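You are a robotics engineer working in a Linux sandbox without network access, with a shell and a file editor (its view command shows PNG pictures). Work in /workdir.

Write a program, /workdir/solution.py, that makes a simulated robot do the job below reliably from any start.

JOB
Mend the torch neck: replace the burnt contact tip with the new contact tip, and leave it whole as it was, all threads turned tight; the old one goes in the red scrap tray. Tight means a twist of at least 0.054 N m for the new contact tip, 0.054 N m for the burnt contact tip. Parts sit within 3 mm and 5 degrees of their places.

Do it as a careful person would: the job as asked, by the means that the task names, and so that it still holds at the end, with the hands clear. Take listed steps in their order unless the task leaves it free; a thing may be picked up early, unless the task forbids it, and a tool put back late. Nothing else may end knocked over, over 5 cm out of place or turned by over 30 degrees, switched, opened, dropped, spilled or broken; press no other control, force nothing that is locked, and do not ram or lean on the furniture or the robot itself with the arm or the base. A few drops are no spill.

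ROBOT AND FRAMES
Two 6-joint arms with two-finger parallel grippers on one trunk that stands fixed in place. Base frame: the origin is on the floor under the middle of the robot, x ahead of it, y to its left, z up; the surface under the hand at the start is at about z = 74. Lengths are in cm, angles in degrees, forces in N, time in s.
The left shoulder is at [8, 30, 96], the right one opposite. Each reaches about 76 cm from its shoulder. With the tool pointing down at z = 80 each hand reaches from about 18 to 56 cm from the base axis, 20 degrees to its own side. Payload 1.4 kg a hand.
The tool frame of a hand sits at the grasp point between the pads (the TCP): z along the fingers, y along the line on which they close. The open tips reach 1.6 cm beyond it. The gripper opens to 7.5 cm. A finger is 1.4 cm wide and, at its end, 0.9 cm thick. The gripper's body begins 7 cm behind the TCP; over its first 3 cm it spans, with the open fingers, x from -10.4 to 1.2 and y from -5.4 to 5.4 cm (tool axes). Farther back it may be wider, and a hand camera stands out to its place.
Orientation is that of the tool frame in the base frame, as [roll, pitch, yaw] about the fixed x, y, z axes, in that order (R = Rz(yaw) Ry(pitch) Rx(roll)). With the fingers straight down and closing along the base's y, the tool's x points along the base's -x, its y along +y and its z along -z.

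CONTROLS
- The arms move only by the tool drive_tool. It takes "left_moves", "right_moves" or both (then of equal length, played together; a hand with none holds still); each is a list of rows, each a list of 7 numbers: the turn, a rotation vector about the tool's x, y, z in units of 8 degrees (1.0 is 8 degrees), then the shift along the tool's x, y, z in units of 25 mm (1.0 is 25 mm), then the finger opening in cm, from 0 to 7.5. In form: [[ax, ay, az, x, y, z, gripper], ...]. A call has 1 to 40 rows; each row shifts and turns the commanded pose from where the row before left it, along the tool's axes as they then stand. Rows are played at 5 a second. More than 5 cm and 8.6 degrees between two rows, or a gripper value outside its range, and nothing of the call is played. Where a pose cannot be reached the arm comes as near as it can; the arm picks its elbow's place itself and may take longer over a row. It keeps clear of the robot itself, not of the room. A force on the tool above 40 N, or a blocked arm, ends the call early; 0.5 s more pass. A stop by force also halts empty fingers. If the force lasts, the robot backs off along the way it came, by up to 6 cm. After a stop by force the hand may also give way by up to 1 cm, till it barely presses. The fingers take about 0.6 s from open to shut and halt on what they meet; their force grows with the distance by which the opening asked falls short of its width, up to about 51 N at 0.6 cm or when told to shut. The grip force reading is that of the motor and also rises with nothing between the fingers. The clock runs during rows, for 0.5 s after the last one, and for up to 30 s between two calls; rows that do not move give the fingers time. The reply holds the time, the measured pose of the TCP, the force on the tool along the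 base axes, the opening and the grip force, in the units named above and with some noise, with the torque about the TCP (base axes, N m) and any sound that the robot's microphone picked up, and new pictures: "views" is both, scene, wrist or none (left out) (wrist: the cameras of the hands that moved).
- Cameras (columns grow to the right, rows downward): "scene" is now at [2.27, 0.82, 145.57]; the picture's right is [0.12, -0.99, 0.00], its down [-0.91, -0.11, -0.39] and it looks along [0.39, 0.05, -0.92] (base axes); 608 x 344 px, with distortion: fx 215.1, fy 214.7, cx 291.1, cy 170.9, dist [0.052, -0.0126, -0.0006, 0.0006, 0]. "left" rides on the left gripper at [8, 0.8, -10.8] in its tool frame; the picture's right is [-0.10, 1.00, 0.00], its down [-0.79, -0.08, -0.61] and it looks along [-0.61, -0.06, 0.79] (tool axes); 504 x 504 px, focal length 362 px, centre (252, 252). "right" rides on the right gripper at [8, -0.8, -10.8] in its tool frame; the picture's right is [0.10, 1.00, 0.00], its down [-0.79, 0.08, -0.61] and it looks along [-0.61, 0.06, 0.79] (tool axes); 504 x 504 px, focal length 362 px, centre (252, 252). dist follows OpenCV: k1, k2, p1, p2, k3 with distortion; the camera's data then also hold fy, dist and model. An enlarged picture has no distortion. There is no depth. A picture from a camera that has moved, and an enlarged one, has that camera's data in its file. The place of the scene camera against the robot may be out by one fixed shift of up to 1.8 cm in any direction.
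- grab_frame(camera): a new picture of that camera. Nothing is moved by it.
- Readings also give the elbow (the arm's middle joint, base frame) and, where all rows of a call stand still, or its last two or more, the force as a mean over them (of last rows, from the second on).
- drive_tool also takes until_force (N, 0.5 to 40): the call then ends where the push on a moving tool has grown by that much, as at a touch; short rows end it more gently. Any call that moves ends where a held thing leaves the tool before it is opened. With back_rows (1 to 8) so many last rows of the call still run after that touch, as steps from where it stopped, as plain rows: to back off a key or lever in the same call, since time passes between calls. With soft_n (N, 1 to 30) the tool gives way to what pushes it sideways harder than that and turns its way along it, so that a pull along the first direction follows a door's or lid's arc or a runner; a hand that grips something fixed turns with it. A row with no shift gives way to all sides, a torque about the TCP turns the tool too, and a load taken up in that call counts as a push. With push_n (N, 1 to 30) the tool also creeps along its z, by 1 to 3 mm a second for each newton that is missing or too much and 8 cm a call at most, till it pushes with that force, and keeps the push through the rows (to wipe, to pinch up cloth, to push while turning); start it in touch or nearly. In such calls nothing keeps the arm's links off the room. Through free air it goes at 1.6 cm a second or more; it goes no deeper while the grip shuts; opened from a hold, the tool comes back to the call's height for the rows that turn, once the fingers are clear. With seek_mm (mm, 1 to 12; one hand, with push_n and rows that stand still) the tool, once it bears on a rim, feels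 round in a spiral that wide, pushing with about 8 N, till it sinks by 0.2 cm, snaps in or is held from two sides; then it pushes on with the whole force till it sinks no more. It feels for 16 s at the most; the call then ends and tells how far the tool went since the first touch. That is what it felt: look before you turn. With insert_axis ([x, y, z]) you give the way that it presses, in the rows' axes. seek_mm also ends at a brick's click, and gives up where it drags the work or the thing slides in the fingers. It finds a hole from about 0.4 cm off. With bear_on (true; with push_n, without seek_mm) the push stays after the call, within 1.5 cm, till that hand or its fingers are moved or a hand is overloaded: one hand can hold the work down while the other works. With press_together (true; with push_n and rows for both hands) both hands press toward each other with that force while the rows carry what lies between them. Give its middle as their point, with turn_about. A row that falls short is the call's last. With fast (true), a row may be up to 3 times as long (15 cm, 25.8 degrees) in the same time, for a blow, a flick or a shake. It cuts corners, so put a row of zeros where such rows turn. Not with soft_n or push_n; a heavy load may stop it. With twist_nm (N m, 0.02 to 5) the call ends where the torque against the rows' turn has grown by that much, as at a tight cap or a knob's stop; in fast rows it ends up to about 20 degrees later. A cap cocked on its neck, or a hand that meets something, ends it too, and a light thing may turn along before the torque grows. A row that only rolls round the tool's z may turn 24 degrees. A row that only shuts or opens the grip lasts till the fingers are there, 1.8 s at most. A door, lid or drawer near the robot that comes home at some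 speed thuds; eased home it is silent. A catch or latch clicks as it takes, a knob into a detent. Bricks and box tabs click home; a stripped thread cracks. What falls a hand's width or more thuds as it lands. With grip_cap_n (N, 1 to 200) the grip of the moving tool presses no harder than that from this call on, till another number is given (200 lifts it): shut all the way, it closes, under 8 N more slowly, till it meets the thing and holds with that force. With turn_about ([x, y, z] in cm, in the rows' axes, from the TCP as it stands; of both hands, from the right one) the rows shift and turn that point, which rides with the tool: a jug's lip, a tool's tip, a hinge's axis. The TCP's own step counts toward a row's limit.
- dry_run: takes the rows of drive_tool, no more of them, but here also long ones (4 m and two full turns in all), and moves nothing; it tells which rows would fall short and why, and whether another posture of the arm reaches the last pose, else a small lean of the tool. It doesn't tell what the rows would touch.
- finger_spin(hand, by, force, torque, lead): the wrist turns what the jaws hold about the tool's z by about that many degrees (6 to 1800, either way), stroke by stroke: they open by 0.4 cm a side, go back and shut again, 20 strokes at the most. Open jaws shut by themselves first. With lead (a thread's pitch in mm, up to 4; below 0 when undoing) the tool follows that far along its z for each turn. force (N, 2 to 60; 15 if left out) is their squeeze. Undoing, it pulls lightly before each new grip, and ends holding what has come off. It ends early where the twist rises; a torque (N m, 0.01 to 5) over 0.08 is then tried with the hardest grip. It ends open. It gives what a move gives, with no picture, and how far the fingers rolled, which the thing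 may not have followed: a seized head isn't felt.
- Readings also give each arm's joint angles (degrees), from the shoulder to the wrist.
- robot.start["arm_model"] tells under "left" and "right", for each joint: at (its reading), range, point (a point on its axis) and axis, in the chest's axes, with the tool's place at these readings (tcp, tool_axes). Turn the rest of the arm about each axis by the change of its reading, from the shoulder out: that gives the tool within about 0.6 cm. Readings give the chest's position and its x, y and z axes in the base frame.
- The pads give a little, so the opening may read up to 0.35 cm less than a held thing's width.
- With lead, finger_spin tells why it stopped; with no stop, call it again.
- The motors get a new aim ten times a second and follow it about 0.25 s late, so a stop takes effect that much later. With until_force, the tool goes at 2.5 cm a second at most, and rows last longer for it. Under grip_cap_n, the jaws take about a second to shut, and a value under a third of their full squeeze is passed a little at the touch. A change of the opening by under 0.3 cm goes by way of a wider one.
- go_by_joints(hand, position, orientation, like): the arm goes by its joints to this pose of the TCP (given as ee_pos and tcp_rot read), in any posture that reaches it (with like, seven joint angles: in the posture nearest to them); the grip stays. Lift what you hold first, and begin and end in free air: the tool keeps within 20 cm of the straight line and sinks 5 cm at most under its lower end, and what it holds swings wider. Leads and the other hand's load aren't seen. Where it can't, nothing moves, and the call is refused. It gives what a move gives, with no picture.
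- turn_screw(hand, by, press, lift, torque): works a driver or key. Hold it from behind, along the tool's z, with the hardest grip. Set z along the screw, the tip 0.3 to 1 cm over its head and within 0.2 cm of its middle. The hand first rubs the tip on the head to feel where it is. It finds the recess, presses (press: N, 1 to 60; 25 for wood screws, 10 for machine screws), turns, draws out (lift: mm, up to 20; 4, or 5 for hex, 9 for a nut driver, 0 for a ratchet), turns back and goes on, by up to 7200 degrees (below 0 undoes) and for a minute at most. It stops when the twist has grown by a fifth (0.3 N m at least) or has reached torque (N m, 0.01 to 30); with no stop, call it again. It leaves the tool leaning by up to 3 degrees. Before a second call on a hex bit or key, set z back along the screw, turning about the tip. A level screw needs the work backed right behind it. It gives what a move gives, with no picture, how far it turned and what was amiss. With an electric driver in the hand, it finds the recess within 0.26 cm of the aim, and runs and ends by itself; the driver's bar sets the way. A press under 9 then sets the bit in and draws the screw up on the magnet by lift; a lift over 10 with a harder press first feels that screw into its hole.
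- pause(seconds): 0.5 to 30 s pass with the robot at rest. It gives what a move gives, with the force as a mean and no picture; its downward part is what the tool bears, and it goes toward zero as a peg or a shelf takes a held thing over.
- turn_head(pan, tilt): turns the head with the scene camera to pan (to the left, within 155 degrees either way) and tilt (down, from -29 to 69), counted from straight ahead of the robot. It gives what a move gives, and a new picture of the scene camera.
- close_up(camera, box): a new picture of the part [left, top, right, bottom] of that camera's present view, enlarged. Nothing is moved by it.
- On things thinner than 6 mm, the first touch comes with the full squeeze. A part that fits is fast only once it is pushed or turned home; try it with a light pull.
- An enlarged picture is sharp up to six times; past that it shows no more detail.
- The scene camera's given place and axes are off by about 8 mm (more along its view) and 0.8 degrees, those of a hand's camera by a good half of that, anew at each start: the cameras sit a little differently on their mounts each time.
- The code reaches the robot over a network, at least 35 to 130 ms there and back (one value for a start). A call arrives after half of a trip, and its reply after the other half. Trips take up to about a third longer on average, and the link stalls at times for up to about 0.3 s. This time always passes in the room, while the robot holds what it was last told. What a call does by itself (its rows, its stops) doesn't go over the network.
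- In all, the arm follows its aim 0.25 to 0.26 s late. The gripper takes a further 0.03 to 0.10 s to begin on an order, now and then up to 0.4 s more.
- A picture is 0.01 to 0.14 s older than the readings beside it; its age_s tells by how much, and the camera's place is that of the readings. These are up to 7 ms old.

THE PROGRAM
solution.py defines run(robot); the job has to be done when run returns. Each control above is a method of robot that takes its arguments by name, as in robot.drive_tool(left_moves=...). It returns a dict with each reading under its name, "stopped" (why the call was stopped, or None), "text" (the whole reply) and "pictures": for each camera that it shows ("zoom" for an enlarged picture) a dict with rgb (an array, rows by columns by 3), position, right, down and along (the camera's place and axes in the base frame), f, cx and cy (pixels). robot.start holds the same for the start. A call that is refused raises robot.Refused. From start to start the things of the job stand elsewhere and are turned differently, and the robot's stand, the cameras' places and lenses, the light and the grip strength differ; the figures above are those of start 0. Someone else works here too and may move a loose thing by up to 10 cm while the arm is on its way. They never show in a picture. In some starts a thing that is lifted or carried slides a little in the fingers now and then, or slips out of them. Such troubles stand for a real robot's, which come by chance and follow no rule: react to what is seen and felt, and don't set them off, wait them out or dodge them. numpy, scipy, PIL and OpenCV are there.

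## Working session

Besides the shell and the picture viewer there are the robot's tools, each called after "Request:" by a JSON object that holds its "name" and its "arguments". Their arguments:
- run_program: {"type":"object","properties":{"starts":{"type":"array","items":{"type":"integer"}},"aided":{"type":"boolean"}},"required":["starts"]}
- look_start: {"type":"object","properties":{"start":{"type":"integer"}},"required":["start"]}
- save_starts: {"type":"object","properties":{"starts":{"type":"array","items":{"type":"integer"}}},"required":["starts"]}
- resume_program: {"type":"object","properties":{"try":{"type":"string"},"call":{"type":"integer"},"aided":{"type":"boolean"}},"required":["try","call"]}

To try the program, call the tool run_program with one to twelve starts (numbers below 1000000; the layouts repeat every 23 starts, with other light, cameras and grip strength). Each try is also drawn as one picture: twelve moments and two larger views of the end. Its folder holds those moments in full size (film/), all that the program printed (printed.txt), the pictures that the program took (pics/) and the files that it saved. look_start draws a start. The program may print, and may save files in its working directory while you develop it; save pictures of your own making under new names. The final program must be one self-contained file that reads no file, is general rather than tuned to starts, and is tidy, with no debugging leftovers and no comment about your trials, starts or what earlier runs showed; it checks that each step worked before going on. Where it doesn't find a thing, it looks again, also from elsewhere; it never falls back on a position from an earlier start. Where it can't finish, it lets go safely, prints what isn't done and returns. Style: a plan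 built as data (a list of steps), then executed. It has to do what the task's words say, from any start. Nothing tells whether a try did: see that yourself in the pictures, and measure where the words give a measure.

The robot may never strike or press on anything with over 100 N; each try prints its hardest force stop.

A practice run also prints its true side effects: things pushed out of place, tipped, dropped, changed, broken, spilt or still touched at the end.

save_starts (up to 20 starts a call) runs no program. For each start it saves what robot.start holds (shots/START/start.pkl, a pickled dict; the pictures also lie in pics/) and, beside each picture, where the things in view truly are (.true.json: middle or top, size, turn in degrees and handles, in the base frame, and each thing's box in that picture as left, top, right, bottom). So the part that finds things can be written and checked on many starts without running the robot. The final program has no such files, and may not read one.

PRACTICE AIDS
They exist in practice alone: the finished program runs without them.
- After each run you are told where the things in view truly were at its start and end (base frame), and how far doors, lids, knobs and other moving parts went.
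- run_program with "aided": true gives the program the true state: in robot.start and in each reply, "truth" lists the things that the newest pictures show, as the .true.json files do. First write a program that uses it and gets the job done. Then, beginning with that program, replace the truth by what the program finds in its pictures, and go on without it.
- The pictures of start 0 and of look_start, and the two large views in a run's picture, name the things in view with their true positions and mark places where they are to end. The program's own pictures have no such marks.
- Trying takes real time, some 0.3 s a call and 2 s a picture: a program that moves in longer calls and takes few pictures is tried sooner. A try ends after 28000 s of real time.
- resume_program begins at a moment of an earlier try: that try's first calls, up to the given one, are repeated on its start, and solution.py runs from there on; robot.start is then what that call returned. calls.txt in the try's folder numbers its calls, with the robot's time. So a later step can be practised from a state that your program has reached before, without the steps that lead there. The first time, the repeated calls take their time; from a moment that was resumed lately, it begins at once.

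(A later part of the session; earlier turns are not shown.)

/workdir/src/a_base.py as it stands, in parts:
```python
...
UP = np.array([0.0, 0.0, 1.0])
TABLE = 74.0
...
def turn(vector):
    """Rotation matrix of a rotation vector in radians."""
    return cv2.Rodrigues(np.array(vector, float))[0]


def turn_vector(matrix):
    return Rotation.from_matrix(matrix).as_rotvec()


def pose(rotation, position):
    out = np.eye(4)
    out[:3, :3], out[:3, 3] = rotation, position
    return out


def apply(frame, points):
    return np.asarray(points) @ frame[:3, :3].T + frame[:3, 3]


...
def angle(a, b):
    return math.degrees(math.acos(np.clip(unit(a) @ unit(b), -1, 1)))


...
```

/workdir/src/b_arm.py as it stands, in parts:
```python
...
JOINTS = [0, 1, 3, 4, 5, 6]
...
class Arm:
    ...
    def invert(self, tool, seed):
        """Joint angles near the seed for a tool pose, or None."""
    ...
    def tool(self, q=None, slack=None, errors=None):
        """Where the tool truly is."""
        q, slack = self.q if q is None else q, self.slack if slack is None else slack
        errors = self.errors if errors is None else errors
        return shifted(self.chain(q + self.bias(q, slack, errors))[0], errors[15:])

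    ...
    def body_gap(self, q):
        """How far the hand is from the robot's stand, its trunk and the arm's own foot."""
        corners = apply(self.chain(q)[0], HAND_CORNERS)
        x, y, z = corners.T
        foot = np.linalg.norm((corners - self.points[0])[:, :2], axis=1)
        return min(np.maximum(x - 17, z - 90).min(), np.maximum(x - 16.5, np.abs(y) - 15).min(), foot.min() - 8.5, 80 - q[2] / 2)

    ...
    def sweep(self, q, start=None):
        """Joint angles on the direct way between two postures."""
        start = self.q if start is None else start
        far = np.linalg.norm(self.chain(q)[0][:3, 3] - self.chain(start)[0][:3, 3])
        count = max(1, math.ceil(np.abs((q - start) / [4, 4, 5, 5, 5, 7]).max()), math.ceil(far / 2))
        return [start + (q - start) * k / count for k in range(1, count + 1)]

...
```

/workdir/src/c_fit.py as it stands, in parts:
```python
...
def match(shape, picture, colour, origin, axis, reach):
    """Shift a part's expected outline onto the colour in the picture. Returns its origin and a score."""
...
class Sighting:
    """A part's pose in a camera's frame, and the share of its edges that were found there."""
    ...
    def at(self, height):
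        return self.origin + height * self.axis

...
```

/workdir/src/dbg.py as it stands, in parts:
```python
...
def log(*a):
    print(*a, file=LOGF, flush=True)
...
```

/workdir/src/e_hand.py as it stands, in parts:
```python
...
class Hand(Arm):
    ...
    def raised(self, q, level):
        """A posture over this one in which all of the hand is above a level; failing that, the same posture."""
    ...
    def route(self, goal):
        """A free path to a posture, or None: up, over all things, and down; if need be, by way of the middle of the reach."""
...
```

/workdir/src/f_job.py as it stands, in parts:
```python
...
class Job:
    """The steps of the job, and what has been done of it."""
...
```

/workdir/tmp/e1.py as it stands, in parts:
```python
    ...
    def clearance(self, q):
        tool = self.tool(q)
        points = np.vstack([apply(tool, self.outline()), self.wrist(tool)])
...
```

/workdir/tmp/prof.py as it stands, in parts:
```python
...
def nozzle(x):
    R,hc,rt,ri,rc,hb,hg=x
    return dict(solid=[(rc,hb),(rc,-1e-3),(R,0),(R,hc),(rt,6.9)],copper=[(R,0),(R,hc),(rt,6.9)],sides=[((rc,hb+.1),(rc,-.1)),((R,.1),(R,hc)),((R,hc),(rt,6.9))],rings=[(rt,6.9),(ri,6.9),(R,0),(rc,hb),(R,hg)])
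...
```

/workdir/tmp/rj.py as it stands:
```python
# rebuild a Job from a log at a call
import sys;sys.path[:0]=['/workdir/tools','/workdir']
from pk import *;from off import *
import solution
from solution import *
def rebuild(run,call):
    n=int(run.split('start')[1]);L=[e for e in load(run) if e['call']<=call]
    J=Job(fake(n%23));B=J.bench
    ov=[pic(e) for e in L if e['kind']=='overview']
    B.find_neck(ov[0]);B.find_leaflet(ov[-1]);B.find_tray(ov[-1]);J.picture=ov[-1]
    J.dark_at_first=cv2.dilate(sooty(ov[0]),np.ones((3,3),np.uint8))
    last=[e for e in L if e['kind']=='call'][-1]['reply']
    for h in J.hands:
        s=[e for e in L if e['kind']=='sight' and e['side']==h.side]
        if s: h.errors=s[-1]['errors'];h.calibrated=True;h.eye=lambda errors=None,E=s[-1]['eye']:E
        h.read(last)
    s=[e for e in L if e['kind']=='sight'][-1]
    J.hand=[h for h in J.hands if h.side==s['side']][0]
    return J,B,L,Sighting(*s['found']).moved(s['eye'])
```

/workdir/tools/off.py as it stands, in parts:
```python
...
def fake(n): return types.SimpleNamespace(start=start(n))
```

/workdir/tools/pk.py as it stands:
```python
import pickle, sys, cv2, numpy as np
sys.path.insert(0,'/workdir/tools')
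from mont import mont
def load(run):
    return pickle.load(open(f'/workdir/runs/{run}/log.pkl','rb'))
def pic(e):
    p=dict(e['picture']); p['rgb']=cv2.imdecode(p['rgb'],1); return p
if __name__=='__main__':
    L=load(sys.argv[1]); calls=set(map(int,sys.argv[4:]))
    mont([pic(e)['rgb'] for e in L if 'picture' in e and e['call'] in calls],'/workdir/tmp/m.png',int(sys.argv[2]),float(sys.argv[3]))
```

```bash
cd /workdir; cat src/d_eye.py | sed -n 1,215p; grep -n "^TIP\|^NOZZLE\|^HOLDER\|HEIGHT *=" -A2 src/c_fit.py | head -40
```

```text
def spot(shape, picture, colour):
    """Poses in the room, standing or lying on the bench, in which a part would explain a patch of its colour.
    For each patch a list of them, the likeliest first; the quality is the overlap with the patch."""
    to_camera, patches = np.linalg.inv(picture["camera"]), []
    for blob in blobs(colour):
        middle, guesses = blob.mean(0), []
        for axis in [UP] + [heading(yaw) for yaw in range(0, 360, 6)]:
            level = TABLE + (shape.middle if axis[2] else shape.radius)
            guess = Sighting(ground(picture, middle, level) - shape.middle * axis, axis)
            seen = guess.moved(to_camera)
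            span = shape.length * picture["f"] / max(seen.at(shape.middle)[2], 8)
            if np.ptp(blob, axis=0).max() > 1.4 * span or len(blob) < 0.05 * span ** 2:
                continue
            size = int(3 * span)
            mask = shape.mask(picture, seen.origin, seen.axis, (size, size), size / 2 - middle)
            if not mask.any():
                continue
            centre = np.argwhere(mask).mean(0)[::-1]
            columns, rows = np.clip(np.rint(blob - middle + centre), 0, size - 1).astype(int).T
            shared = mask[rows, columns].sum()
            origin = ground(picture, middle - centre + size / 2, level) - shape.middle * axis
            guesses.append(Sighting(origin, axis, shared / (len(blob) + mask.sum() - shared) + 0.1 * axis[2]))
        if guesses:
            patches.append(sorted(guesses, key=lambda guess: -guess.quality))
    return patches


# ---------------------------------------------------------------- the bench

NECK_HEIGHT = 10.4     # of the nozzle's foot over the bench; the heights below are counted from that foot
MOUTH_HEIGHT = 3.2     # where the holder's threaded bore opens
SEAT_HEIGHT = 2.4      # the foot of a tip that is screwed home
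LOOSE_HEIGHT = 0.5     # the foot of a nozzle that has not been pushed home
TRAY_SIZE = np.array([6.5, 4.5, 2.8])
TRAY_FLOOR = 0.4
# Boxes (two corners, rounding) in a frame that has its origin under the neck and its x toward the clamp.
FIXTURE = [((2.3, -3.8, 0), (13.7, 3.8, 1.2), 0), ((6, -1.6, 0), (16, 1.6, 6), 0),
           ((0, -0.8, 2.8), (7, 0.8, 5.2), 0.7), ((-0.8, -0.8, 4), (0.8, 0.8, 9), 0.7),
           ((-1.25, -1.25, 8), (1.25, 1.25, 11.6), 1.1), ((-0.7, -0.7, 10), (0.7, 0.7, 13.7), 0.6),
           ((-18, -1.6, 0), (-10, 1.6, 0.8), 0), ((-16, -1.6, 0), (-12, 1.6, 1.4), 0)]
TRAY_WALLS = [((-6.5, -4.5, 0), (6.5, -3.9, 2.8), 0), ((-6.5, 3.9, 0), (6.5, 4.5, 2.8), 0),
              ((-6.5, -4.5, 0), (-5.9, 4.5, 2.8), 0), ((5.9, -4.5, 0), (6.5, 4.5, 2.8), 0)]
# The leaflet, in a frame at the lower edge of its large blue drawing: x up its slope, z out of its face.
LEAFLET = [((-3, -12.5, -6), (30, 30, 0), 0)]
LEAFLET_SLOPE = 54
# The top view of the bench: its corner (x, y), the size of a cell, and the number of cells.
MAP_CORNER, MAP_CELL, MAP_CELLS = np.array([10.0, -48.0]), 0.25, (300, 384)


class Part:
    """A loose part. `place` is its pose in the room, or None while it is in the hand or lost."""

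    def __init__(self, name, shape, colour, grip):
        self.name, self.shape, self.colour, self.grip = name, shape, colour, grip
        self.place = None
        self.likely = []        # places at which the head sees something like the part
        self.doubted = False    # whether it has been reached for in vain
        self.tried = []         # the grips of those tries
        self.turned = 0.0       # by how much it has been turned about the upright in putting it down

    def middle(self):
        return self.place.at(self.shape.middle)


def box_distances(points, frame, boxes):
    """How far each point is from the nearest of some boxes; less than 0 inside one."""
    local, nearest = (points - frame[:3, 3]) @ frame[:3, :3], np.inf
    for low, high, rounding in boxes:
        out = np.maximum(low - local, local - high) + rounding
        nearest = np.minimum(nearest, np.sqrt((np.maximum(out, 0) ** 2).sum(1)) + np.minimum(out.max(1), 0) - rounding)
    return nearest


def cell_of(points):
    cells = np.rint((np.asarray(points)[..., :2] - MAP_CORNER) / MAP_CELL).astype(int)
    return np.clip(cells, 0, np.subtract(MAP_CELLS, 1))


def top_view(picture, image, level):
    """An image laid onto a level plane, as a map of the bench; 0 where the picture does not reach."""
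    cells = np.moveaxis(np.indices(MAP_CELLS), 0, -1) * MAP_CELL + MAP_CORNER
    points = apply(np.linalg.inv(picture["camera"]), np.dstack([cells, np.full(MAP_CELLS, level)]))
    points[..., 2] = np.maximum(points[..., 2], 0.1)
    at = np.clip(pixel(picture, points), -9, 9999).astype(np.float32)
    return cv2.remap(image.astype(np.float32), at[..., 0], at[..., 1], cv2.INTER_LINEAR)


def rectangle(picture, blob, level):
    """Middle, length, width and yaw of the rectangle round a patch that lies at this level."""
    centre, (a, b), yaw = cv2.minAreaRect(ground(picture, blob, level)[:, :2].astype(np.float32))
    return np.r_[centre, level], max(a, b), min(a, b), yaw + (90 if b > a else 0)


class Bench:
    """What is known of the things on the bench, and how far points are from them."""

    def __init__(self):
        self.neck = self.fixture = self.tray = self.leaflet = None
        self.nozzle = Part("nozzle", NOZZLE, copper, 2.4)
        self.burnt = Part("burnt tip", TIP, sooty, 2.35)
        self.new = Part("new tip", TIP, copper, 2.35)
        self.parts = [self.nozzle, self.burnt, self.new]

    def on_neck(self, part):
        if part.place is None or part.place.origin[2] < self.neck[2] - 1.5:
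            return False
        return np.linalg.norm((part.place.origin - self.neck)[:2]) < 0.8

    def in_tray(self, point, margin=0.0):
        return (np.abs(apply(np.linalg.inv(self.tray), point)[:2]) < TRAY_SIZE[:2] - margin).all()

    def distances(self, points, skip=()):
        """How far each point is from the nearest thing; the bench top itself is left out."""
        solids = [(self.fixture, FIXTURE), (self.tray, TRAY_WALLS), (self.leaflet, LEAFLET)]
        for part in self.parts:
            if part.place is not None and part not in skip:
                r = part.shape.radius
                solids.append((part.place.frame(), [((-r, -r, -0.2), (r, r, part.shape.length + 0.1), 0.8 * r)]))
        known = [box_distances(points, frame, boxes) for frame, boxes in solids if frame is not None]
        return functools.reduce(np.minimum, known, np.full(len(points), np.inf))

    # -- finding things in a picture

    def find_neck(self, picture):
        """The neck is where a copper nozzle stands over the end of a blue plate."""
        best, colour, to_camera = 0.35, copper(picture), np.linalg.inv(picture["camera"])
        for blob in blobs(plate_blue(picture), 15):
            centre, length, width, yaw = rectangle(picture, blob, TABLE + 0.8)
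            for way in (yaw, yaw + 180) if 9.5 < length < 12.5 and 2.8 < width < 8.7 else ():
                foot = centre - 8 * heading(way) + (NECK_HEIGHT - 0.8) * UP
                guess = Sighting(foot, UP).moved(to_camera)
                origin, score = match(NOZZLE, picture, colour, guess.origin, guess.axis, 3.0)
                score -= 0.1 * abs(width - 7.3)
                if score > best:
                    middle = pixel(picture, origin + NOZZLE.middle * guess.axis)
                    best, self.neck = score, ground(picture, middle, foot[2] + NOZZLE.middle) - NOZZLE.middle * UP
                    self.fixture = flat_pose(self.neck, way)
        note("neck", neck=self.neck, score=best)
        return self.neck is not None

    def find_leaflet(self, picture):
        """The leaflet shows by the nearest of the long blue strips in its drawings."""
        strips = [rectangle(picture, blob, TABLE + 2.3) for blob in blobs(plate_blue(picture))]
        strips = [s for s in strips if 11.5 < s[1] < 15.5 and 2.2 < s[2] < 5.5
                  and np.linalg.norm(apply(np.linalg.inv(self.fixture), s[0]) - [8, 0, 0]) > 7]
        if strips:
            centre, _, width, yaw = min(strips, key=lambda strip: np.linalg.norm(strip[0][:2]))
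            yaw += 90 if heading(yaw + 90) @ centre > 0 else -90
            slope = turn(UP * math.radians(yaw)) @ turn([0, -math.radians(LEAFLET_SLOPE), 0])
            self.leaflet = pose(slope, centre - width / 2 * heading(yaw))

    def find_tray(self, picture):
        """Lay the tray's outline over the red in the picture; what is dark may hide a part of it."""
        red = tray_red(picture)
        evidence = top_view(picture, red - (1 - red) * (1 - sooty(picture)), TABLE + 1.5)
        evidence = cv2.GaussianBlur(evidence, (0, 0), 0.7 / MAP_CELL)
        cells = (np.moveaxis(np.indices((65, 65)), 0, -1) - 32) * MAP_CELL
        best, tray = 0.4, None
        for yaw in range(0, 180, 5):
            inside = (np.abs(cells @ flat_pose(UP, yaw)[:2, :2]) < TRAY_SIZE[:2]).all(2).astype(np.float32)
            score = cv2.filter2D(evidence, -1, inside / inside.sum(), borderType=cv2.BORDER_CONSTANT)
            at = np.unravel_index(np.argmax(score), score.shape)
            if score[at] > best:
                best, tray = score[at], flat_pose(MAP_CORNER + np.array(at) * MAP_CELL, yaw)
        note("tray", tray=tray if tray is None else np.r_[tray[:2, 3], yaw_of(tray[:3, 0])], score=best)
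        self.tray = self.tray if tray is None else tray
        return tray is not None

    def candidates(self, part, picture, colour=None):
        """The patches of a picture that may be this part, loose on the bench; the likeliest first."""
        colour, patches = part.colour(picture) if colour is None else colour, []
        mounted = [(other.shape, other.place) for other in self.parts if self.on_neck(other)]
        for shape, place in [(HOLDER, Sighting(self.neck, UP))] + mounted:
            seen = place.moved(np.linalg.inv(picture["camera"]))
            if seen.at(shape.length)[2] > 3:
                mask = shape.mask(picture, seen.origin, seen.axis, colour.shape, outline=shape.solid)
                colour = colour * (1 - cv2.dilate(mask, np.ones((3, 3), np.uint8)))
        for guesses in spot(part.shape, picture, colour):
            middle = guesses[0].at(part.shape.middle)
            if guesses[0].quality > 0.4 and np.linalg.norm(middle - self.neck) < 40:
                if not self.drawn(picture, middle) and not self.screened(picture, middle):
                    patches.append(guesses)
        return sorted(patches, key=lambda guesses: -guesses[0].quality)

    def screened(self, picture, point):
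        """Whether what seems to lie at a point is a piece of the fixture in front of it."""
        line = np.linspace(point, picture["camera"][:3, 3], 150)
        return box_distances(line[line[:, 2] > TABLE + 1.6], self.fixture, FIXTURE).min() < -0.45

    def drawn(self, picture, point):
        """Whether what seems to lie at a point is a drawing in the leaflet."""
        if self.leaflet is None:
            return False
        eye, end = apply(np.linalg.inv(self.leaflet), [picture["camera"][:3, 3], point])
        if end[2] > 0.3 or eye[2] < 1:
            return False
        return LEAFLET[0][0][1] < (eye + (end - eye) * eye[2] / (eye[2] - end[2]))[1] < LEAFLET[0][1][1]

    def bare(self, picture):
        """A map of how far each place of the bench is from the nearest edge or thing."""
        rgb = cv2.GaussianBlur(balanced(picture), (0, 0), 0.8)
        grey = rgb.mean(2)
        slope = np.hypot(*np.gradient(np.log(grey + 10)))
        plain = (slope < 0.025) & (np.ptp(rgb, axis=2) < 0.2 * grey) & (grey > 0.55 * np.median(grey))
        labels = cv2.connectedComponents((top_view(picture, plain, TABLE) > 0.5).astype(np.uint8), connectivity=4)[1]
        near = labels[tuple(cell_of([self.neck + 10 * heading(yaw) for yaw in range(0, 360, 5)]).T)]
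        bench = labels == np.bincount(near, near > 0).argmax()
        return cv2.distanceTransform(bench.astype(np.uint8), cv2.DIST_L2, 5) * MAP_CELL
58:NOZZLE = Shape(NECK.solid[1:], NECK.sides[1:], NECK.rings[:3] + NECK.rings[4:], NECK.painted, 3.5)
59:HOLDER = Shape(solid=[(1.236, -1.6), (1.236, 0), (0.909, 0.001), (0.909, 1.07), (0.69, 1.526), (0.69, 3.136), (0.648, 3.195)],
60-               sides=[((1.236, -1.5), (1.236, -0.1), 14), ((0.909, 0.1), (0.909, 1.07), 10), ((0.909, 1.07), (0.69, 1.526), 3),
61-                      ((0.69, 1.6), (0.69, 3.1), 16)],
--
64:TIP = Shape(solid=[(0.38, 0), (0.38, 0.799), (0.588, 0.8), (0.588, 2.72), (0.236, 4.2)],
65-            sides=[((0.588, 0.9), (0.588, 2.72), 20), ((0.588, 2.72), (0.236, 4.2), 16)],
66-            rings=[(0.588, 0.8, 48), (0.06, 4.2, 12), (0.236, 4.2, 24)],
```

```bash
cd /workdir; cat > tmp/r1.py <<'E'
import sys;sys.path[:0]=['/workdir/tmp','/workdir/tools','/workdir']
from rj import *
np.set_printoptions(precision=1,suppress=True,linewidth=200)
run,side='040_start207','right'
J,B,_,hold=rebuild(run,482);h=J.hand
print(B.neck,hold.origin,hold.axis)
T=None
for e in load(run):
    if e['kind']!='call' or e['call']>484: continue
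    k,r=e['args'],e['reply']
    if e['name']=='go_by_joints' and k['hand']==side: T=pose(Rotation.from_euler('xyz',k['orientation'],degrees=True).as_matrix(),k['position'])
    M=pose(Rotation.from_euler('xyz',r[side+'_tcp_rot'],degrees=True).as_matrix(),r[side+'_ee_pos'])
    for row in k.get(side+'_moves',[]):
        T=T@pose(turn(np.radians(np.array(row[:3])*8)),np.array(row[3:6])*2.5)
        if e['call']>=483:
            q=h.invert(T,q); t=h.tool(q); print(e['call'],q,apply(t,hold.origin)-B.neck,apply(t,hold.at(7))-B.neck)
    if e['call']<483: q=np.array(r[side+'_joint angles'])[JOINTS]
    if r['stopped']: T=M
E
python3 tmp/r1.py
```

```text
[44.4 -8.  84.4] [2.1 0.  2.3] [-0.9  0.  -0.5]
483 [ 49.5  30.3 104.   47.9 118.4 -84.6] [-5.  -4.6  0.6] [-9.7  0.5  0.9]
483 [ 49.5  28.9 101.7  51.7 118.4 -84.6] [-4.8 -4.4  2.4] [-9.6  0.7  2.7]
483 [ 49.5  27.5  99.3  55.4 118.4 -84.6] [-4.7 -4.3  4.3] [-9.5  0.8  4.5]
483 [ 49.5  26.1  96.9  59.2 118.4 -84.6] [-4.7 -4.3  6.1] [-9.5  0.8  6.3]
483 [ 49.5  24.6  94.5  63.  118.4 -84.6] [-4.8 -4.4  8. ] [-9.5  0.7  8.2]
483 [ 49.5  23.2  92.1  66.8 118.4 -84.6] [-4.9 -4.6  9.9] [-9.7  0.6 10.1]
483 [ 49.5  21.8  89.8  70.6 118.4 -84.6] [-5.1 -4.8 11.8] [-9.9  0.3 12. ]
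483 [ 49.5  20.3  87.4  74.4 118.4 -84.6] [-5.4 -5.2 13.7] [-10.2  -0.   13.9]
483 [ 49.5  18.9  85.   78.2 118.4 -84.6] [-5.8 -5.6 15.6] [-10.5  -0.4  15.8]
483 [ 49.5  18.9  85.   78.2 118.4 -84.6] [-5.8 -5.6 15.6] [-10.5  -0.4  15.8]
483 [ 48.5  18.2  87.4  74.8 116.9 -81.4] [-5.9 -5.9 14.5] [-10.3  -0.5  15. ]
483 [ 47.6  17.4  89.8  71.4 115.4 -78.2] [-5.9 -6.2 13.5] [-10.   -0.5  14.2]
483 [ 46.9  16.7  90.8  69.  114.5 -75.5] [-5.9 -6.2 13.1] [-9.6 -0.4 14.1]
483 [ 46.2  15.9  91.9  66.6 113.5 -72.8] [-5.8 -6.2 12.8] [-9.3 -0.3 14. ]
483 [ 45.5  15.2  92.9  64.2 112.5 -70. ] [-5.7 -6.2 12.5] [-8.9 -0.2 14. ]
483 [ 44.9  14.4  93.9  61.8 111.5 -67.3] [-5.6 -6.2 12.2] [-8.5 -0.  13.9]
483 [ 44.2  13.7  95.   59.4 110.5 -64.6] [-5.5 -6.1 11.9] [-8.1  0.1 13.9]
483 [ 43.5  12.9  96.   57.  109.5 -61.9] [-5.3 -6.  11.6] [-7.7  0.2 14. ]
483 [ 42.8  12.2  97.   54.6 108.5 -59.1] [-5.2 -5.8 11.4] [-7.3  0.3 14. ]
483 [ 42.2  11.4  98.1  52.2 107.6 -56.4] [-5.  -5.7 11.1] [-6.9  0.4 14.1]
483 [ 41.5  10.7  99.1  49.8 106.6 -53.7] [-4.9 -5.5 10.9] [-6.5  0.5 14.2]
483 [ 40.8  10.  100.1  47.4 105.6 -51. ] [-4.7 -5.3 10.8] [-6.1  0.6 14.4]
483 [ 40.1   9.2 101.2  45.  104.6 -48.3] [-4.5 -5.  10.6] [-5.7  0.6 14.5]
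483 [ 39.4   8.5 102.2  42.6 103.6 -45.5] [-4.3 -4.8 10.5] [-5.2  0.7 14.7]
483 [ 38.8   7.7 103.2  40.2 102.6 -42.8] [-4.1 -4.5 10.4] [-4.8  0.8 15. ]
483 [ 38.1   7.  104.3  37.8 101.7 -40.1] [-3.8 -4.2 10.4] [-4.5  0.8 15.2]
483 [ 37.4   6.2 105.3  35.4 100.7 -37.4] [-3.6 -3.9 10.4] [-4.1  0.8 15.5]
483 [ 36.7   5.5 106.3  33.   99.7 -34.6] [-3.3 -3.6 10.5] [-3.7  0.8 15.8]
483 [ 35.4   4.  108.4  28.2  97.7 -29.2] [-2.8 -3.  10.7] [-3.   0.8 16.6]
483 [ 34.    2.5 110.5  23.4  95.8 -23.8] [-2.2 -2.4 11.1] [-2.3  0.7 17.4]
483 [ 32.7   1.  112.5  18.6  93.8 -18.3] [-1.7 -1.7 11.7] [-1.7  0.5 18.3]
483 [ 31.3  -0.5 114.6  13.8  91.8 -12.9] [-1.1 -1.1 12.4] [-1.1  0.3 19.3]
483 [ 30.   -2.  116.7   9.   89.9  -7.4] [-0.6 -0.6 13.4] [-0.6  0.  20.3]
483 [ 28.6  -3.5 118.7   4.2  87.9  -2. ] [-0.2 -0.1 14.5] [-0.3 -0.3 21.5]
483 [ 28.6  -3.5 118.7   4.2  87.9  -2. ] [-0.2 -0.1 14.5] [-0.3 -0.3 21.5]
483 [ 28.6   1.5 121.8  -0.2  87.9  -2. ] [-0.   0.   9.9] [ 0.2 -0.  16.9]
483 [ 28.6   2.9 124.8  -4.6  87.9  -2. ] [-0.1 -0.   8.1] [ 0.2 -0.1 15.1]
483 [ 28.6   4.3 127.8  -9.   87.9  -2. ] [-0.3 -0.1  6.4] [-0.  -0.2 13.4]
483 [ 28.6   4.3 127.8  -9.   87.9  -2. ] [-0.3 -0.1  6.4] [-0.  -0.2 13.4]
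483 [ 28.6   4.3 127.8  -9.   87.9  -2. ] [-0.3 -0.1  6.4] [-0.  -0.2 13.4]
484 [ 28.6   4.3 127.8  -9.   87.9  -2. ] [-0.3 -0.1  6.4] [-0.  -0.2 13.4]
484 [ 29.1   2.6 126.8  -8.   88.9  -2.9] [0. 0. 8.] [ 0.  0. 15.]
```

```bash
cd /workdir; cat > tmp/r2.py <<'E'
import sys,time;sys.path[:0]=['/workdir/tmp','/workdir/tools','/workdir']
from rj import *
np.set_printoptions(precision=1,suppress=True,linewidth=200)
J,B,L,hold=rebuild('040_start207',728);h=J.hand
B.nozzle.place=Sighting(B.neck+0.5*UP,UP)
print(h.side,h.q,h.limits.T,h.opening,'clear',h.clearance(h.q),'gap',h.body_gap(h.q),h.tool()[:3,3]-B.neck,h.tool()[:3,2])
for level in TABLE+np.array([8.5,12,15.5,19,23]):
    r=h.raised(h.q,level);p=h.sweep(r)
    print(level,r,[round(h.clearance(q),1) for q in p],[round(h.body_gap(q),1) for q in p])
    p=h.sweep(h.rest_q,r);print('   to rest',[round(h.clearance(q),1) for q in p],[round(h.body_gap(q),1) for q in p])
t=time.time();print(h.route(h.rest_q) is not None,time.time()-t)
t=time.time();[h.clearance(h.q) for _ in range(100)];print((time.time()-t)*10,'ms')
E
python3 tmp/r2.py
python3 - <<'E'
import re,glob,numpy as np
rows=[]
for f in glob.glob('/workdir/runs/0[34]*/log.txt'):
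    if int(f.split('/')[-2][:3])<33: continue
    for l in open(f):
        m=re.match(r'#(\d+) t\d+ settle miss=\[(.*)\]',l)
        if m:
            v=np.array(m.group(2).split(),float);rows.append((np.linalg.norm(v[:3]),f.split('/')[-2],m.group(1),v))
rows.sort(key=lambda r:-r[0]);print(len(rows))
for r in rows[:30]:print(r)
E
```

```text
left [ 60.1  42.8 121.2 -68.9 139.8   2.5] [[-148.  -88.    2.  -88.    2. -118.]
 [ 173.  118.  175.   88.  178.  118.]] 4.67 clear 2.122669437244559 gap 0.09899711244911558 [-4.   0.8  4.1] [ 1.  -0.2 -0. ]
82.5 [ 59.2  38.9 113.2 -57.1 138.8   2.5] [np.float64(1.1), np.float64(0.2), np.float64(0.1)] [np.float64(0.8), np.float64(1.5), np.float64(2.2)]
   to rest [np.float64(1.0), np.float64(0.5), np.float64(1.0), np.float64(2.7), np.float64(4.0), np.float64(6.2), np.float64(7.4), np.float64(7.9), np.float64(8.9), np.float64(10.5), np.float64(12.5), np.float64(13.1), np.float64(13.7), np.float64(14.4), np.float64(15.4), np.float64(16.8), np.float64(18.5), np.float64(19.7), np.float64(19.9), np.float64(20.2), np.float64(20.5), np.float64(20.8), np.float64(21.2), np.float64(21.6), np.float64(22.1), np.float64(22.6)] [np.float64(4.1), np.float64(5.9), np.float64(7.5), np.float64(9.1), np.float64(10.6), np.float64(11.9), np.float64(13.1), np.float64(14.1), np.float64(15.0), np.float64(15.8), np.float64(16.4), np.float64(16.8), np.float64(17.1), np.float64(17.3), np.float64(17.3), np.float64(16.4), np.float64(15.1), np.float64(13.6), np.float64(12.1), np.float64(10.5), np.float64(10.5), np.float64(10.1), np.float64(8.5), np.float64(6.9), np.float64(5.3), np.float64(3.7)]
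86.0 [ 59.2  33.4 112.2 -50.6 138.8   2.5] [np.float64(1.4), np.float64(0.8), np.float64(0.7), np.float64(1.9), np.float64(3.5)] [np.float64(0.6), np.float64(1.0), np.float64(1.5), np.float64(1.8), np.float64(2.2)]
   to rest [np.float64(3.8), np.float64(3.7), np.float64(3.9), np.float64(5.0), np.float64(6.0), np.float64(7.7), np.float64(9.8), np.float64(10.3), np.float64(11.2), np.float64(12.5), np.float64(14.3), np.float64(14.7), np.float64(15.1), np.float64(15.8), np.float64(16.7), np.float64(17.9), np.float64(19.5), np.float64(20.6), np.float64(20.7), np.float64(20.8), np.float64(21.0), np.float64(21.2), np.float64(21.5), np.float64(21.8), np.float64(22.2), np.float64(22.6)] [np.float64(4.0), np.float64(5.7), np.float64(7.4), np.float64(8.9), np.float64(10.2), np.float64(11.5), np.float64(12.6), np.float64(13.6), np.float64(14.5), np.float64(15.2), np.float64(15.8), np.float64(16.2), np.float64(16.5), np.float64(16.7), np.float64(16.7), np.float64(15.8), np.float64(14.5), np.float64(13.1), np.float64(11.6), np.float64(10.1), np.float64(11.0), np.float64(9.7), np.float64(8.2), np.float64(6.7), np.float64(5.2), np.float64(3.7)]
89.5 [ 59.2  28.6 110.1 -43.7 138.8   2.5] [np.float64(1.4), np.float64(0.8), np.float64(1.4), np.float64(3.1), np.float64(5.0), np.float64(7.0)] [np.float64(0.6), np.float64(1.0), np.float64(1.4), np.float64(1.7), np.float64(2.0), np.float64(2.2)]
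   to rest [np.float64(7.1), np.float64(6.8), np.float64(7.0), np.float64(7.7), np.float64(8.4), np.float64(9.7), np.float64(11.5), np.float64(12.6), np.float64(13.4), np.float64(14.6), np.float64(16.0), np.float64(16.2), np.float64(16.6), np.float64(17.1), np.float64(17.9), np.float64(19.1), np.float64(20.5), np.float64(21.5), np.float64(21.5), np.float64(21.5), np.float64(21.6), np.float64(21.7), np.float64(21.8), np.float64(22.0), np.float64(22.3), np.float64(22.6)] [np.float64(3.9), np.float64(5.6), np.float64(7.2), np.float64(8.6), np.float64(10.0), np.float64(11.2), np.float64(12.2), np.float64(13.2), np.float64(14.0), np.float64(14.7), np.float64(15.2), np.float64(15.6), np.float64(15.9), np.float64(16.1), np.float64(16.1), np.float64(15.2), np.float64(13.9), np.float64(12.6), np.float64(11.1), np.float64(10.8), np.float64(10.9), np.float64(9.4), np.float64(8.0), np.float64(6.6), np.float64(5.2), np.float64(3.7)]
93.0 [ 59.2  24.6 107.  -36.6 138.8   2.5] [np.float64(1.4), np.float64(0.8), np.float64(1.3), np.float64(2.8), np.float64(4.6), np.float64(6.5), np.float64(8.5), np.float64(10.5)] [np.float64(0.5), np.float64(0.9), np.float64(1.3), np.float64(1.6), np.float64(1.8), np.float64(2.0), np.float64(2.1), np.float64(2.2)]
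   to rest [np.float64(9.7), np.float64(8.9), np.float64(8.8), np.float64(9.5), np.float64(10.9), np.float64(11.9), np.float64(13.4), np.float64(15.0), np.float64(15.6), np.float64(16.6), np.float64(17.4), np.float64(17.6), np.float64(17.9), np.float64(18.4), np.float64(19.1), np.float64(20.2), np.float64(21.5), np.float64(22.5), np.float64(22.3), np.float64(22.2), np.float64(22.1), np.float64(22.1), np.float64(22.2), np.float64(22.2), np.float64(22.4), np.float64(22.6)] [np.float64(3.9), np.float64(5.5), np.float64(7.0), np.float64(8.4), np.float64(9.7), np.float64(10.9), np.float64(11.9), np.float64(12.8), np.float64(13.6), np.float64(14.2), np.float64(14.8), np.float64(15.2), np.float64(15.5), np.float64(15.6), np.float64(15.6), np.float64(14.8), np.float64(13.5), np.float64(12.2), np.float64(10.8), np.float64(11.5), np.float64(10.6), np.float64(9.2), np.float64(7.8), np.float64(6.4), np.float64(5.1), np.float64(3.7)]
97.0 [ 59.2  21.1 102.1 -28.2 138.8   2.5] [np.float64(1.4), np.float64(0.7), np.float64(1.1), np.float64(2.7), np.float64(4.5), np.float64(6.4), np.float64(8.4), np.float64(10.4), np.float64(11.1), np.float64(12.0)] [np.float64(0.5), np.float64(1.0), np.float64(1.3), np.float64(1.6), np.float64(1.9), np.float64(2.0), np.float64(2.2), np.float64(2.2), np.float64(2.2), np.float64(2.1)]
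   to rest [np.float64(11.2), np.float64(10.4), np.float64(10.3), np.float64(10.9), np.float64(12.0), np.float64(13.6), np.float64(15.4), np.float64(16.6), np.float64(17.9), np.float64(18.6), np.float64(19.1), np.float64(19.1), np.float64(19.2), np.float64(19.5), np.float64(20.0), np.float64(20.7), np.float64(21.7), np.float64(23.0), np.float64(23.5), np.float64(23.2), np.float64(23.0), np.float64(22.8), np.float64(22.7), np.float64(22.6), np.float64(22.5), np.float64(22.5), np.float64(22.6)] [np.float64(3.8), np.float64(5.3), np.float64(6.8), np.float64(8.1), np.float64(9.3), np.float64(10.4), np.float64(11.4), np.float64(12.2), np.float64(13.0), np.float64(13.7), np.float64(14.2), np.float64(14.6), np.float64(14.9), np.float64(15.1), np.float64(15.2), np.float64(15.0), np.float64(13.9), np.float64(12.7), np.float64(11.5), np.float64(11.9), np.float64(11.3), np.float64(10.1), np.float64(8.8), np.float64(7.5), np.float64(6.2), np.float64(5.0), np.float64(3.7)]
False 0.14170551300048828
1.0742974281311035 ms
2258
(np.float64(2.6731629205867717), '040_start207', '526', array([-1.89, -0.04,  1.89,  1.86, -3.22, -0.26]))
(np.float64(2.645864697976826), '040_start207', '546', array([-1.91, -0.06,  1.83,  2.22, -3.32, -0.31]))
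(np.float64(2.592990551467552), '040_start207', '536', array([-1.94, -0.04,  1.72,  1.92, -3.87,  0.28]))
(np.float64(2.524004754353684), '040_start207', '555', array([-1.6 , -0.09,  1.95,  3.01, -4.13, -0.7 ]))
(np.float64(2.4336392501765745), '040_start207', '515', array([-1.67, -0.19,  1.76,  1.7 , -3.91,  0.61]))
(np.float64(2.3544850817110734), '040_start207', '505', array([-1.58, -0.14,  1.74,  1.76, -3.56,  0.34]))
(np.float64(2.0001249960939944), '040_start207', '495', array([-1.45, -0.22,  1.36,  1.76, -3.41, -0.1 ]))
(np.float64(0.5616048432839589), '034_start13', '517', array([ 0.36,  0.43, -0.03,  0.3 , -1.26,  1.68]))
(np.float64(0.4567274898667694), '034_start16', '370', array([-0.18, -0.41,  0.09,  0.31,  0.4 ,  0.84]))
(np.float64(0.4280186911806539), '036_start118', '407', array([-0.08, -0.02, -0.42, -0.55, -0.96, -0.02]))
(np.float64(0.4256759330758553), '034_start13', '523', array([ 0.32,  0.28, -0.02, -0.35, -0.75,  1.71]))
(np.float64(0.41496987842492855), '034_start12', '302', array([-0.41,  0.05, -0.04, -0.62, -0.52,  0.14]))
(np.float64(0.3668787265568828), '034_start13', '529', array([ 0.33,  0.16,  0.01, -0.58, -0.38,  1.77]))
(np.float64(0.36110940170535577), '035_start109', '396', array([-0.2 , -0.02,  0.3 ,  0.27,  0.19,  0.24]))
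(np.float64(0.3518522417151836), '035_start104', '455', array([-0.06,  0.19,  0.29,  0.72, -0.14, -2.04]))
(np.float64(0.3449637662132068), '038_start208', '462', array([-0.18,  0.05,  0.29, -0.33,  0.9 , -0.15]))
(np.float64(0.3440930106817051), '039_start217', '434', array([-0.12,  0.16,  0.28,  0.21, -0.62, -0.11]))
(np.float64(0.3419064199455752), '036_start119', '234', array([-0.02, -0.03,  0.34,  1.29,  0.16, -5.5 ]))
(np.float64(0.3413209633175202), '036_start125', '423', array([-0.16,  0.03,  0.3 ,  0.25, -0.53,  0.83]))
(np.float64(0.3361547262794322), '038_start208', '458', array([-0.12,  0.05,  0.31,  0.29,  0.33,  0.24]))
(np.float64(0.3328663395418648), '036_start120', '251', array([-0.  , -0.18,  0.28,  0.53, -0.34, -0.4 ]))
(np.float64(0.32511536414017717), '034_start13', '633', array([ 0.11,  0.06,  0.3 ,  0.1 , -0.09,  0.22]))
(np.float64(0.32465366161495857), '040_start211', '436', array([-0.01,  0.18,  0.27, -0.13,  0.31,  0.96]))
(np.float64(0.31464265445104544), '038_start207', '398', array([ 0.1 , -0.19, -0.23, -0.19,  0.33, -0.87]))
(np.float64(0.31368774282716244), '039_start212', '230', array([ 0.02,  0.14,  0.28,  0.11,  0.14, -0.1 ]))
(np.float64(0.31064449134018135), '035_start110', '238', array([-0.1 , -0.17,  0.24, -0.25, -0.6 ,  0.16]))
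(np.float64(0.30870698080866266), '038_start200', '234', array([-0.14,  0.09, -0.26,  0.04,  0.95, -0.19]))
(np.float64(0.3087069808086626), '035_start105', '224', array([-0.18, -0.02,  0.25,  0.36, -0.38, -0.15]))
(np.float64(0.3078960863668131), '040_start207', '710', array([-0.1 , -0.08,  0.28, -0.79, -0.83,  0.44]))
(np.float64(0.30675723300355934), '036_start122', '379', array([-0.1 ,  0.  ,  0.29,  0.19, -0.51,  0.33]))
```

```bash
cd /workdir; grep -l "no free way" runs/0[34]*/log.txt; cat > tmp/r3.py <<'E'
import sys,glob,re;sys.path[:0]=['/workdir/tmp','/workdir/tools','/workdir']
from rj import *
np.set_printoptions(precision=1,suppress=True,linewidth=200)
J=Job(fake(0))
for f in sorted(glob.glob('/workdir/runs/0[34]*/log.pkl')):
    run=f.split('/')[-2]
    if int(run[:3])<38: continue
    L=load(run);pc={e['call'] for e in L if e['kind']=='push'};T={}
    out=[]
    for e in L:
        if e['kind']!='call':continue
        k,r=e['args'],e['reply']
        if e['name']=='go_by_joints': T[k['hand']]=pose(Rotation.from_euler('xyz',k['orientation'],degrees=True).as_matrix(),k['position'])
        for h in J.hands:
            side=h.side
            if side+'_moves' not in k: continue
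            M=pose(Rotation.from_euler('xyz',r[side+'_tcp_rot'],degrees=True).as_matrix(),r[side+'_ee_pos'])
            for row in k[side+'_moves']: T[side]=T[side]@pose(turn(np.radians(np.array(row[:3])*8)),np.array(row[3:6])*2.5)
            if e['call'] in pc or (e['call']-1 in pc and r['stopped']):
                q=np.array(r[side+'_joint angles'])[JOINTS];a=h.invert(T[side],q)
                out.append((e['call'],round(angle(M[:3,2],-UP)),round(np.linalg.norm((T[side]-M)[:3,3]),1),round(np.degrees(np.linalg.norm(turn_vector(T[side][:3,:3].T@M[:3,:3]))),1),None if a is None else round((a-q)[3],1),r[side+'_force'][2],'SNAP' if 'snap' in str(r.get('heard','')) else '',(r['stopped'] or '')[-40:]))
            if r['stopped']: T[side]=M
    groups=[]
    for o in out:
        if groups and o[0]==groups[-1][-1][0]+1: groups[-1].append(o)
        else: groups.append([o])
    for g in groups: print(run,len(g),*[tuple(float(x) if isinstance(x,np.floating) else x for x in o) for o in g[-3:]])
E
python3 tmp/r3.py
```

```text
runs/030_start34/log.txt
runs/034_start11/log.txt
runs/040_start207/log.txt
038_start200 10 (520, 33, 5.9, 11.6, 5.1, 11.2, '', '') (521, 33, 7.5, 14.9, 7.2, 16.6, 'SNAP', '') (522, 32, 9.1, 18.1, 9.1, 21.0, '', '')
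038_start201 8 (384, 46, 7.8, 14.6, 7.8, 12.7, '', '') (385, 45, 10.1, 19.1, 10.5, 17.7, 'SNAP', '') (386, 44, 12.1, 23.4, 13.4, 19.5, '', '')
038_start203 10 (385, 18, 5.6, 9.8, 1.8, 13.6, '', '') (386, 18, 6.5, 11.9, 2.9, 17.6, 'SNAP', '') (387, 18, 7.7, 14.0, 3.3, 21.5, '', '')
038_start205 10 (374, 15, 5.0, 7.8, 0.0, 14.8, '', '') (375, 14, 5.9, 9.3, 0.3, 17.8, 'SNAP', '') (376, 14, 6.9, 11.0, 0.6, 21.8, '', '')
038_start206 10 (390, 16, 4.0, 6.7, 1.0, 9.3, '', '') (391, 16, 4.9, 8.8, 2.4, 12.6, 'SNAP', '') (392, 16, 6.1, 10.8, 2.6, 16.0, '', '')
038_start207 11 (412, 14, 4.7, 6.8, -0.1, 12.9, '', '') (413, 14, 5.7, 8.4, 0.4, 16.4, 'SNAP', '') (414, 14, 6.9, 10.1, 0.2, 22.1, '', '')
038_start208 7 (474, 72, 3.6, 5.8, 2.4, 4.9, '', '') (475, 72, 7.2, 12.6, 7.5, 6.7, '', '') (476, 72, 11.2, 20.5, 13.5, 1.7, '', 'e commanded pose is now the measured one')
038_start208 9 (529, 21, 4.8, 7.8, 1.7, 11.7, '', '') (530, 21, 6.1, 10.5, 3.2, 11.4, 'SNAP', '') (531, 21, 7.6, 13.1, 3.8, 16.4, '', '')
039_start212 9 (390, 15, 4.0, 5.7, -0.2, 11.3, '', '') (391, 15, 5.0, 7.8, 1.0, 11.2, 'SNAP', '') (392, 14, 6.4, 9.8, 1.1, 15.2, '', '')
039_start213 9 (399, 31, 5.0, 8.5, 2.5, 15.3, '', '') (400, 31, 6.5, 11.8, 4.3, 11.3, 'SNAP', '') (401, 30, 8.1, 15.0, 5.9, 17.8, '', '')
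039_start214 10 (401, 18, 5.6, 9.4, 1.5, 13.4, '', '') (402, 18, 6.6, 11.6, 2.9, 16.9, 'SNAP', '') (403, 18, 7.9, 13.8, 3.2, 19.7, '', '')
039_start215 10 (441, 15, 5.1, 7.8, 0.8, 13.9, '', '') (442, 15, 6.1, 9.9, 1.7, 15.8, 'SNAP', '') (443, 15, 7.5, 12.0, 1.9, 19.6, '', '')
039_start216 9 (388, 16, 5.0, 7.8, 0.8, 12.0, '', '') (389, 16, 6.1, 9.7, 1.3, 14.9, 'SNAP', '') (390, 16, 7.4, 11.8, 1.5, 20.2, '', '')
039_start217 11 (447, 19, 5.5, 9.9, 2.8, 12.6, '', '') (448, 18, 6.5, 11.9, 3.5, 15.3, 'SNAP', '') (449, 18, 7.8, 14.2, 4.0, 18.5, '', '')
039_start218 10 (380, 18, 4.3, 7.4, 1.2, 12.9, '', '') (381, 18, 5.1, 9.5, 2.4, 15.3, 'SNAP', '') (382, 18, 6.2, 11.4, 2.7, 19.0, '', '')
039_start219 10 (387, 16, 5.1, 7.8, 0.3, 13.0, '', '') (388, 16, 6.0, 9.8, 1.3, 17.0, 'SNAP', '') (389, 16, 7.3, 11.8, 1.5, 21.6, '', '')
039_start220 10 (399, 13, 4.4, 6.5, -0.4, 14.5, '', '') (400, 13, 5.2, 8.0, -0.0, 17.8, 'SNAP', '') (401, 13, 6.3, 9.7, -0.2, 21.6, '', '')
039_start221 11 (400, 19, 5.9, 10.5, 3.1, 12.0, '', '') (401, 19, 7.0, 12.8, 4.2, 17.6, 'SNAP', '') (402, 19, 8.3, 15.2, 4.7, 20.3, '', '')
039_start222 9 (397, 11, 3.4, 4.3, -1.3, 13.5, '', '') (398, 11, 4.2, 5.8, -0.9, 13.4, 'SNAP', '') (399, 11, 5.4, 7.2, -1.2, 18.2, '', '')
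039_start223 8 (393, 40, 3.6, 5.2, 0.1, 13.4, '', '') (394, 40, 5.5, 9.8, 3.8, 13.2, 'SNAP', '') (395, 40, 7.7, 14.1, 6.3, 18.7, '', '')
040_start200 6 (500, 20, 3.7, 5.7, -0.3, 13.4, '', '') (501, 20, 4.7, 8.4, 1.7, 15.2, 'SNAP', '') (502, 20, 6.0, 11.0, 2.7, 19.3, '', '')
040_start201 7 (660, 15, 4.2, 7.1, 1.0, 12.2, '', '') (661, 14, 5.1, 9.1, 1.9, 15.0, 'SNAP', '') (662, 14, 6.5, 11.5, 2.4, 18.7, '', '')
040_start203 7 (458, 24, 4.8, 8.1, 2.6, 11.2, '', '') (459, 24, 6.4, 11.5, 4.8, 10.8, 'SNAP', '') (460, 23, 8.1, 14.5, 5.8, 15.8, '', '')
040_start205 6 (485, 41, 5.0, 8.5, 4.3, 8.1, '', '') (486, 41, 7.9, 13.6, 7.0, 11.0, '', '') (487, 41, 11.1, 19.2, 10.0, 2.1, '', 'e commanded pose is now the measured one')
040_start205 5 (514, 37, 5.8, 7.6, 1.2, 14.2, '', '') (515, 37, 8.1, 12.2, 3.9, 12.6, 'SNAP', '') (516, 37, 10.7, 16.8, 6.1, 17.6, '', '')
040_start211 6 (462, 32, 5.5, 8.1, 1.8, 9.3, '', '') (463, 32, 7.5, 12.5, 4.8, 10.4, 'SNAP', '') (464, 31, 9.7, 16.7, 7.0, 18.0, '', '')
040_start218 5 (403, 17, 2.5, 2.3, -2.4, 12.0, '', '') (404, 17, 3.3, 4.8, -0.8, 10.3, 'SNAP', '') (405, 17, 4.4, 7.1, 0.1, 16.5, '', '')
```

```bash
cd /workdir; for r in 036 038 039; do for f in runs/${r}_*/log.txt; do echo -n "$(basename $(dirname $f)) "; grep -m1 " neck neck" $f | sed 's/.*neck=\(\[[^]]*\]\).*/\1/' | tr '\n' ' '; grep -m1 put_down $f | sed 's/.*put_down//'; done; done; grep -B6 -m1 "no free way" runs/030_start34/log.txt runs/034_start11/log.txt | cut -c1-220; grep -c "no free way" runs/030_start34/log.txt runs/034_start11/log.txt
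```

```text
036_start112 [ 47.4  -12.69  84.4 ]  point=[ 37.61 -14.76  74.  ] yaw=45 lean=15 bare=6.900000095367432 first=True
036_start113 [ 40.8  -11.13  84.4 ]  point=[32.71 -5.26 74.  ] yaw=0 lean=22 bare=6.699999809265137 first=True
036_start114 [41.46 -2.81 84.4 ]  point=[30.13  5.42 74.  ] yaw=0 lean=21 bare=6.599999904632568 first=True
036_start115 [46.46 -9.17 84.4 ]  point=[ 37.32 -13.24  74.  ] yaw=0 lean=21 bare=7.5 first=True
036_start116 [44.68 -4.29 84.4 ]  point=[34.9  -6.37 74.  ] yaw=0 lean=22 bare=6.900000095367432 first=True
036_start117 [44.58  6.99 84.4 ]  point=[32.84  9.48 74.  ] yaw=0 lean=22 bare=7.5 first=True
036_start118 [47.62  6.46 84.4 ]  point=[33.05 17.04 74.  ] yaw=-15 lean=22 bare=7.199999809265137 first=True
036_start119 [44.69  1.38 84.4 ]  point=[33.73 -3.5  74.  ] yaw=0 lean=22 bare=6.099999904632568 first=True
036_start120 [45.08 -1.16 84.4 ]  point=[33.35  1.33 74.  ] yaw=0 lean=15 bare=7.099999904632568 first=True
036_start121 [ 43.75 -12.33  84.4 ]  point=[ 33.75 -12.33  74.  ] yaw=30 lean=14 bare=6.199999809265137 first=True
036_start122 [38.73 -4.52 84.4 ]  point=[28.95 -6.6  74.  ] yaw=30 lean=14 bare=6.900000095367432 first=True
036_start125 [ 45.73 -11.15  84.4 ]  point=[ 48.2  -18.76  74.  ] yaw=0 lean=15 bare=5.199999809265137 first=True
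038_start200 [ 37.78 -12.79  84.4 ]  point=[ 29.95 -11.13  74.  ] yaw=30 lean=22 bare=6.5 first=True
038_start201 [39.37  6.32 84.4 ]  point=[32.9   1.62 74.  ] yaw=-15 lean=15 bare=6.599999904632568 first=True
038_start203 [41.17  7.69 84.4 ]  point=[34.7   2.98 74.  ] yaw=-15 lean=22 bare=6.5 first=True
038_start205 [ 44.52 -10.64  84.4 ]  point=[35.38 -6.57 74.  ] yaw=0 lean=14 bare=7.0 first=True
038_start206 [38.11 -2.58 84.4 ]  point=[26.78  5.64 74.  ] yaw=0 lean=22 bare=6.5 first=True
038_start207 [44.41 -8.04 84.4 ]  point=[ 35.27 -12.11  74.  ] yaw=45 lean=16 bare=7.599999904632568 first=True
038_start208 [45.2  -3.89 84.4 ]  point=[36.06 -7.95 74.  ] yaw=0 lean=22 bare=7.300000190734863 first=True
039_start212 [45.45 -2.73 84.4 ]  point=[33.71 -0.23 74.  ] yaw=0 lean=21 bare=7.5 first=True
039_start213 [ 45.35 -12.17  84.4 ]  point=[ 35.57 -14.25  74.  ] yaw=45 lean=15 bare=7.199999809265137 first=True
039_start214 [40.46 -2.42 84.4 ]  point=[30.68 -4.5  74.  ] yaw=15 lean=21 bare=6.900000095367432 first=True
039_start215 [39.96  0.2  84.4 ]  point=[28.22  2.7  74.  ] yaw=0 lean=14 bare=7.400000095367432 first=True
039_start216 [45.7  -2.81 84.4 ]  point=[33.96 -0.31 74.  ] yaw=0 lean=22 bare=7.099999904632568 first=True
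039_start217 [ 46.93 -11.43  84.4 ]  point=[ 47.77 -19.39  74.  ] yaw=-15 lean=14 bare=5.199999809265137 first=True
039_start218 [33.59  8.11 84.4 ]  point=[41.68  2.23 74.  ] yaw=-45 lean=22 bare=6.099999904632568 first=False
039_start219 [39.62 -1.42 84.4 ]  point=[44.97 -7.36 74.  ] yaw=15 lean=15 bare=4.0 first=True
039_start220 [37.15 -7.66 84.4 ]  point=[27.37 -9.74 74.  ] yaw=30 lean=14 bare=7.199999809265137 first=True
039_start221 [38.52  0.92 84.4 ]  point=[48.23  7.97 74.  ] yaw=0 lean=21 bare=4.900000095367432 first=True
039_start222 [ 46.59 -12.96  84.4 ]  point=[ 36.59 -12.96  74.  ] yaw=30 lean=15 bare=6.400000095367432 first=True
039_start223 [ 35.28 -10.73  84.4 ]  point=[27.46 -9.07 74.  ] yaw=30 lean=15 bare=6.400000095367432 first=True
runs/030_start34/log.txt-#395 t796 sight NOZZLE q0.86 s0.94 room [25.49  7.59 74.05] [ 0.2 -0.6] tool [0.52 0.18 3.08] [-14.1  -0.4]
runs/030_start34/log.txt-#398 t800 settle miss=[ 0.03  0.04  0.15  0.31 -0.43  1.84] tries=2
runs/030_start34/log.txt-#399 t800 sight NOZZLE q0.87 s0.94 room [25.5   7.59 74.05] [ 0.2 -0.5] tool [0.58 0.03 3.17] [-14.   0.]
runs/030_start34/log.txt-#402   TRUE gas nozzle [24.8, 7.7, 78.9] tilt 1 yaw -147.0
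runs/030_start34/log.txt-#403   TRUE gas nozzle [24.3, 6.6, 84.0] tilt 1 yaw -147.0
runs/030_start34/log.txt-#404 t809 sight NOZZLE q0.90 s0.89 room [24.86  6.28 80.57] [0.6 0.2] tool [ 0.58 -0.01  3.17] [-14.1   0. ]
runs/030_start34/log.txt:#404 t809 TROUBLE what=the right hand has no free way
--
runs/034_start11/log.txt-#217 t464 survey name=nozzle likely=[(array([25.04,  7.19, 74.  ]), array([0., 0., 1.]), np.float64(0.76))]
runs/034_start11/log.txt-#217 t464 survey name=burnt tip likely=[(array([ 28.5 , -15.68,  74.59]), array([0.95, 0.31, 0.  ]), np.float64(0.88)), (array([24.49,  4.3 , 74.59]), array([-0.31,  0.95,  0.  ]), np.float64(0.5
runs/034_start11/log.txt-#217 t464 survey name=new tip likely=[(array([29.72, -1.56, 74.  ]), array([0., 0., 1.]), np.float64(0.76)), (array([23.8 ,  6.78, 74.59]), array([0.95, 0.31, 0.  ]), np.float64(0.57))]
runs/034_start11/log.txt-#222 t478 sight TIP q0.34 s0.84 room [ 33.21 -13.9   75.84] [-55.2 -15.1] tool [-6.2   0.93  7.48] [-50.5 -26.8]
runs/034_start11/log.txt-#222 t478 sight TIP q0.50 s0.81 room [ 28.49 -15.5   74.84] [55.3 14.4] tool [-10.73  -1.15   8.46] [50.1 27.5]
runs/034_start11/log.txt-#222 t478 sight TIP q0.12 s0.55 room [ 30.11 -15.61  71.58] [-0.4  0.6] tool [-9.65  0.04 11.72] [ 0.3 -0.6]
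runs/034_start11/log.txt:#222 t478 TROUBLE what=the left hand has no free way
runs/030_start34/log.txt:9
runs/034_start11/log.txt:7
```

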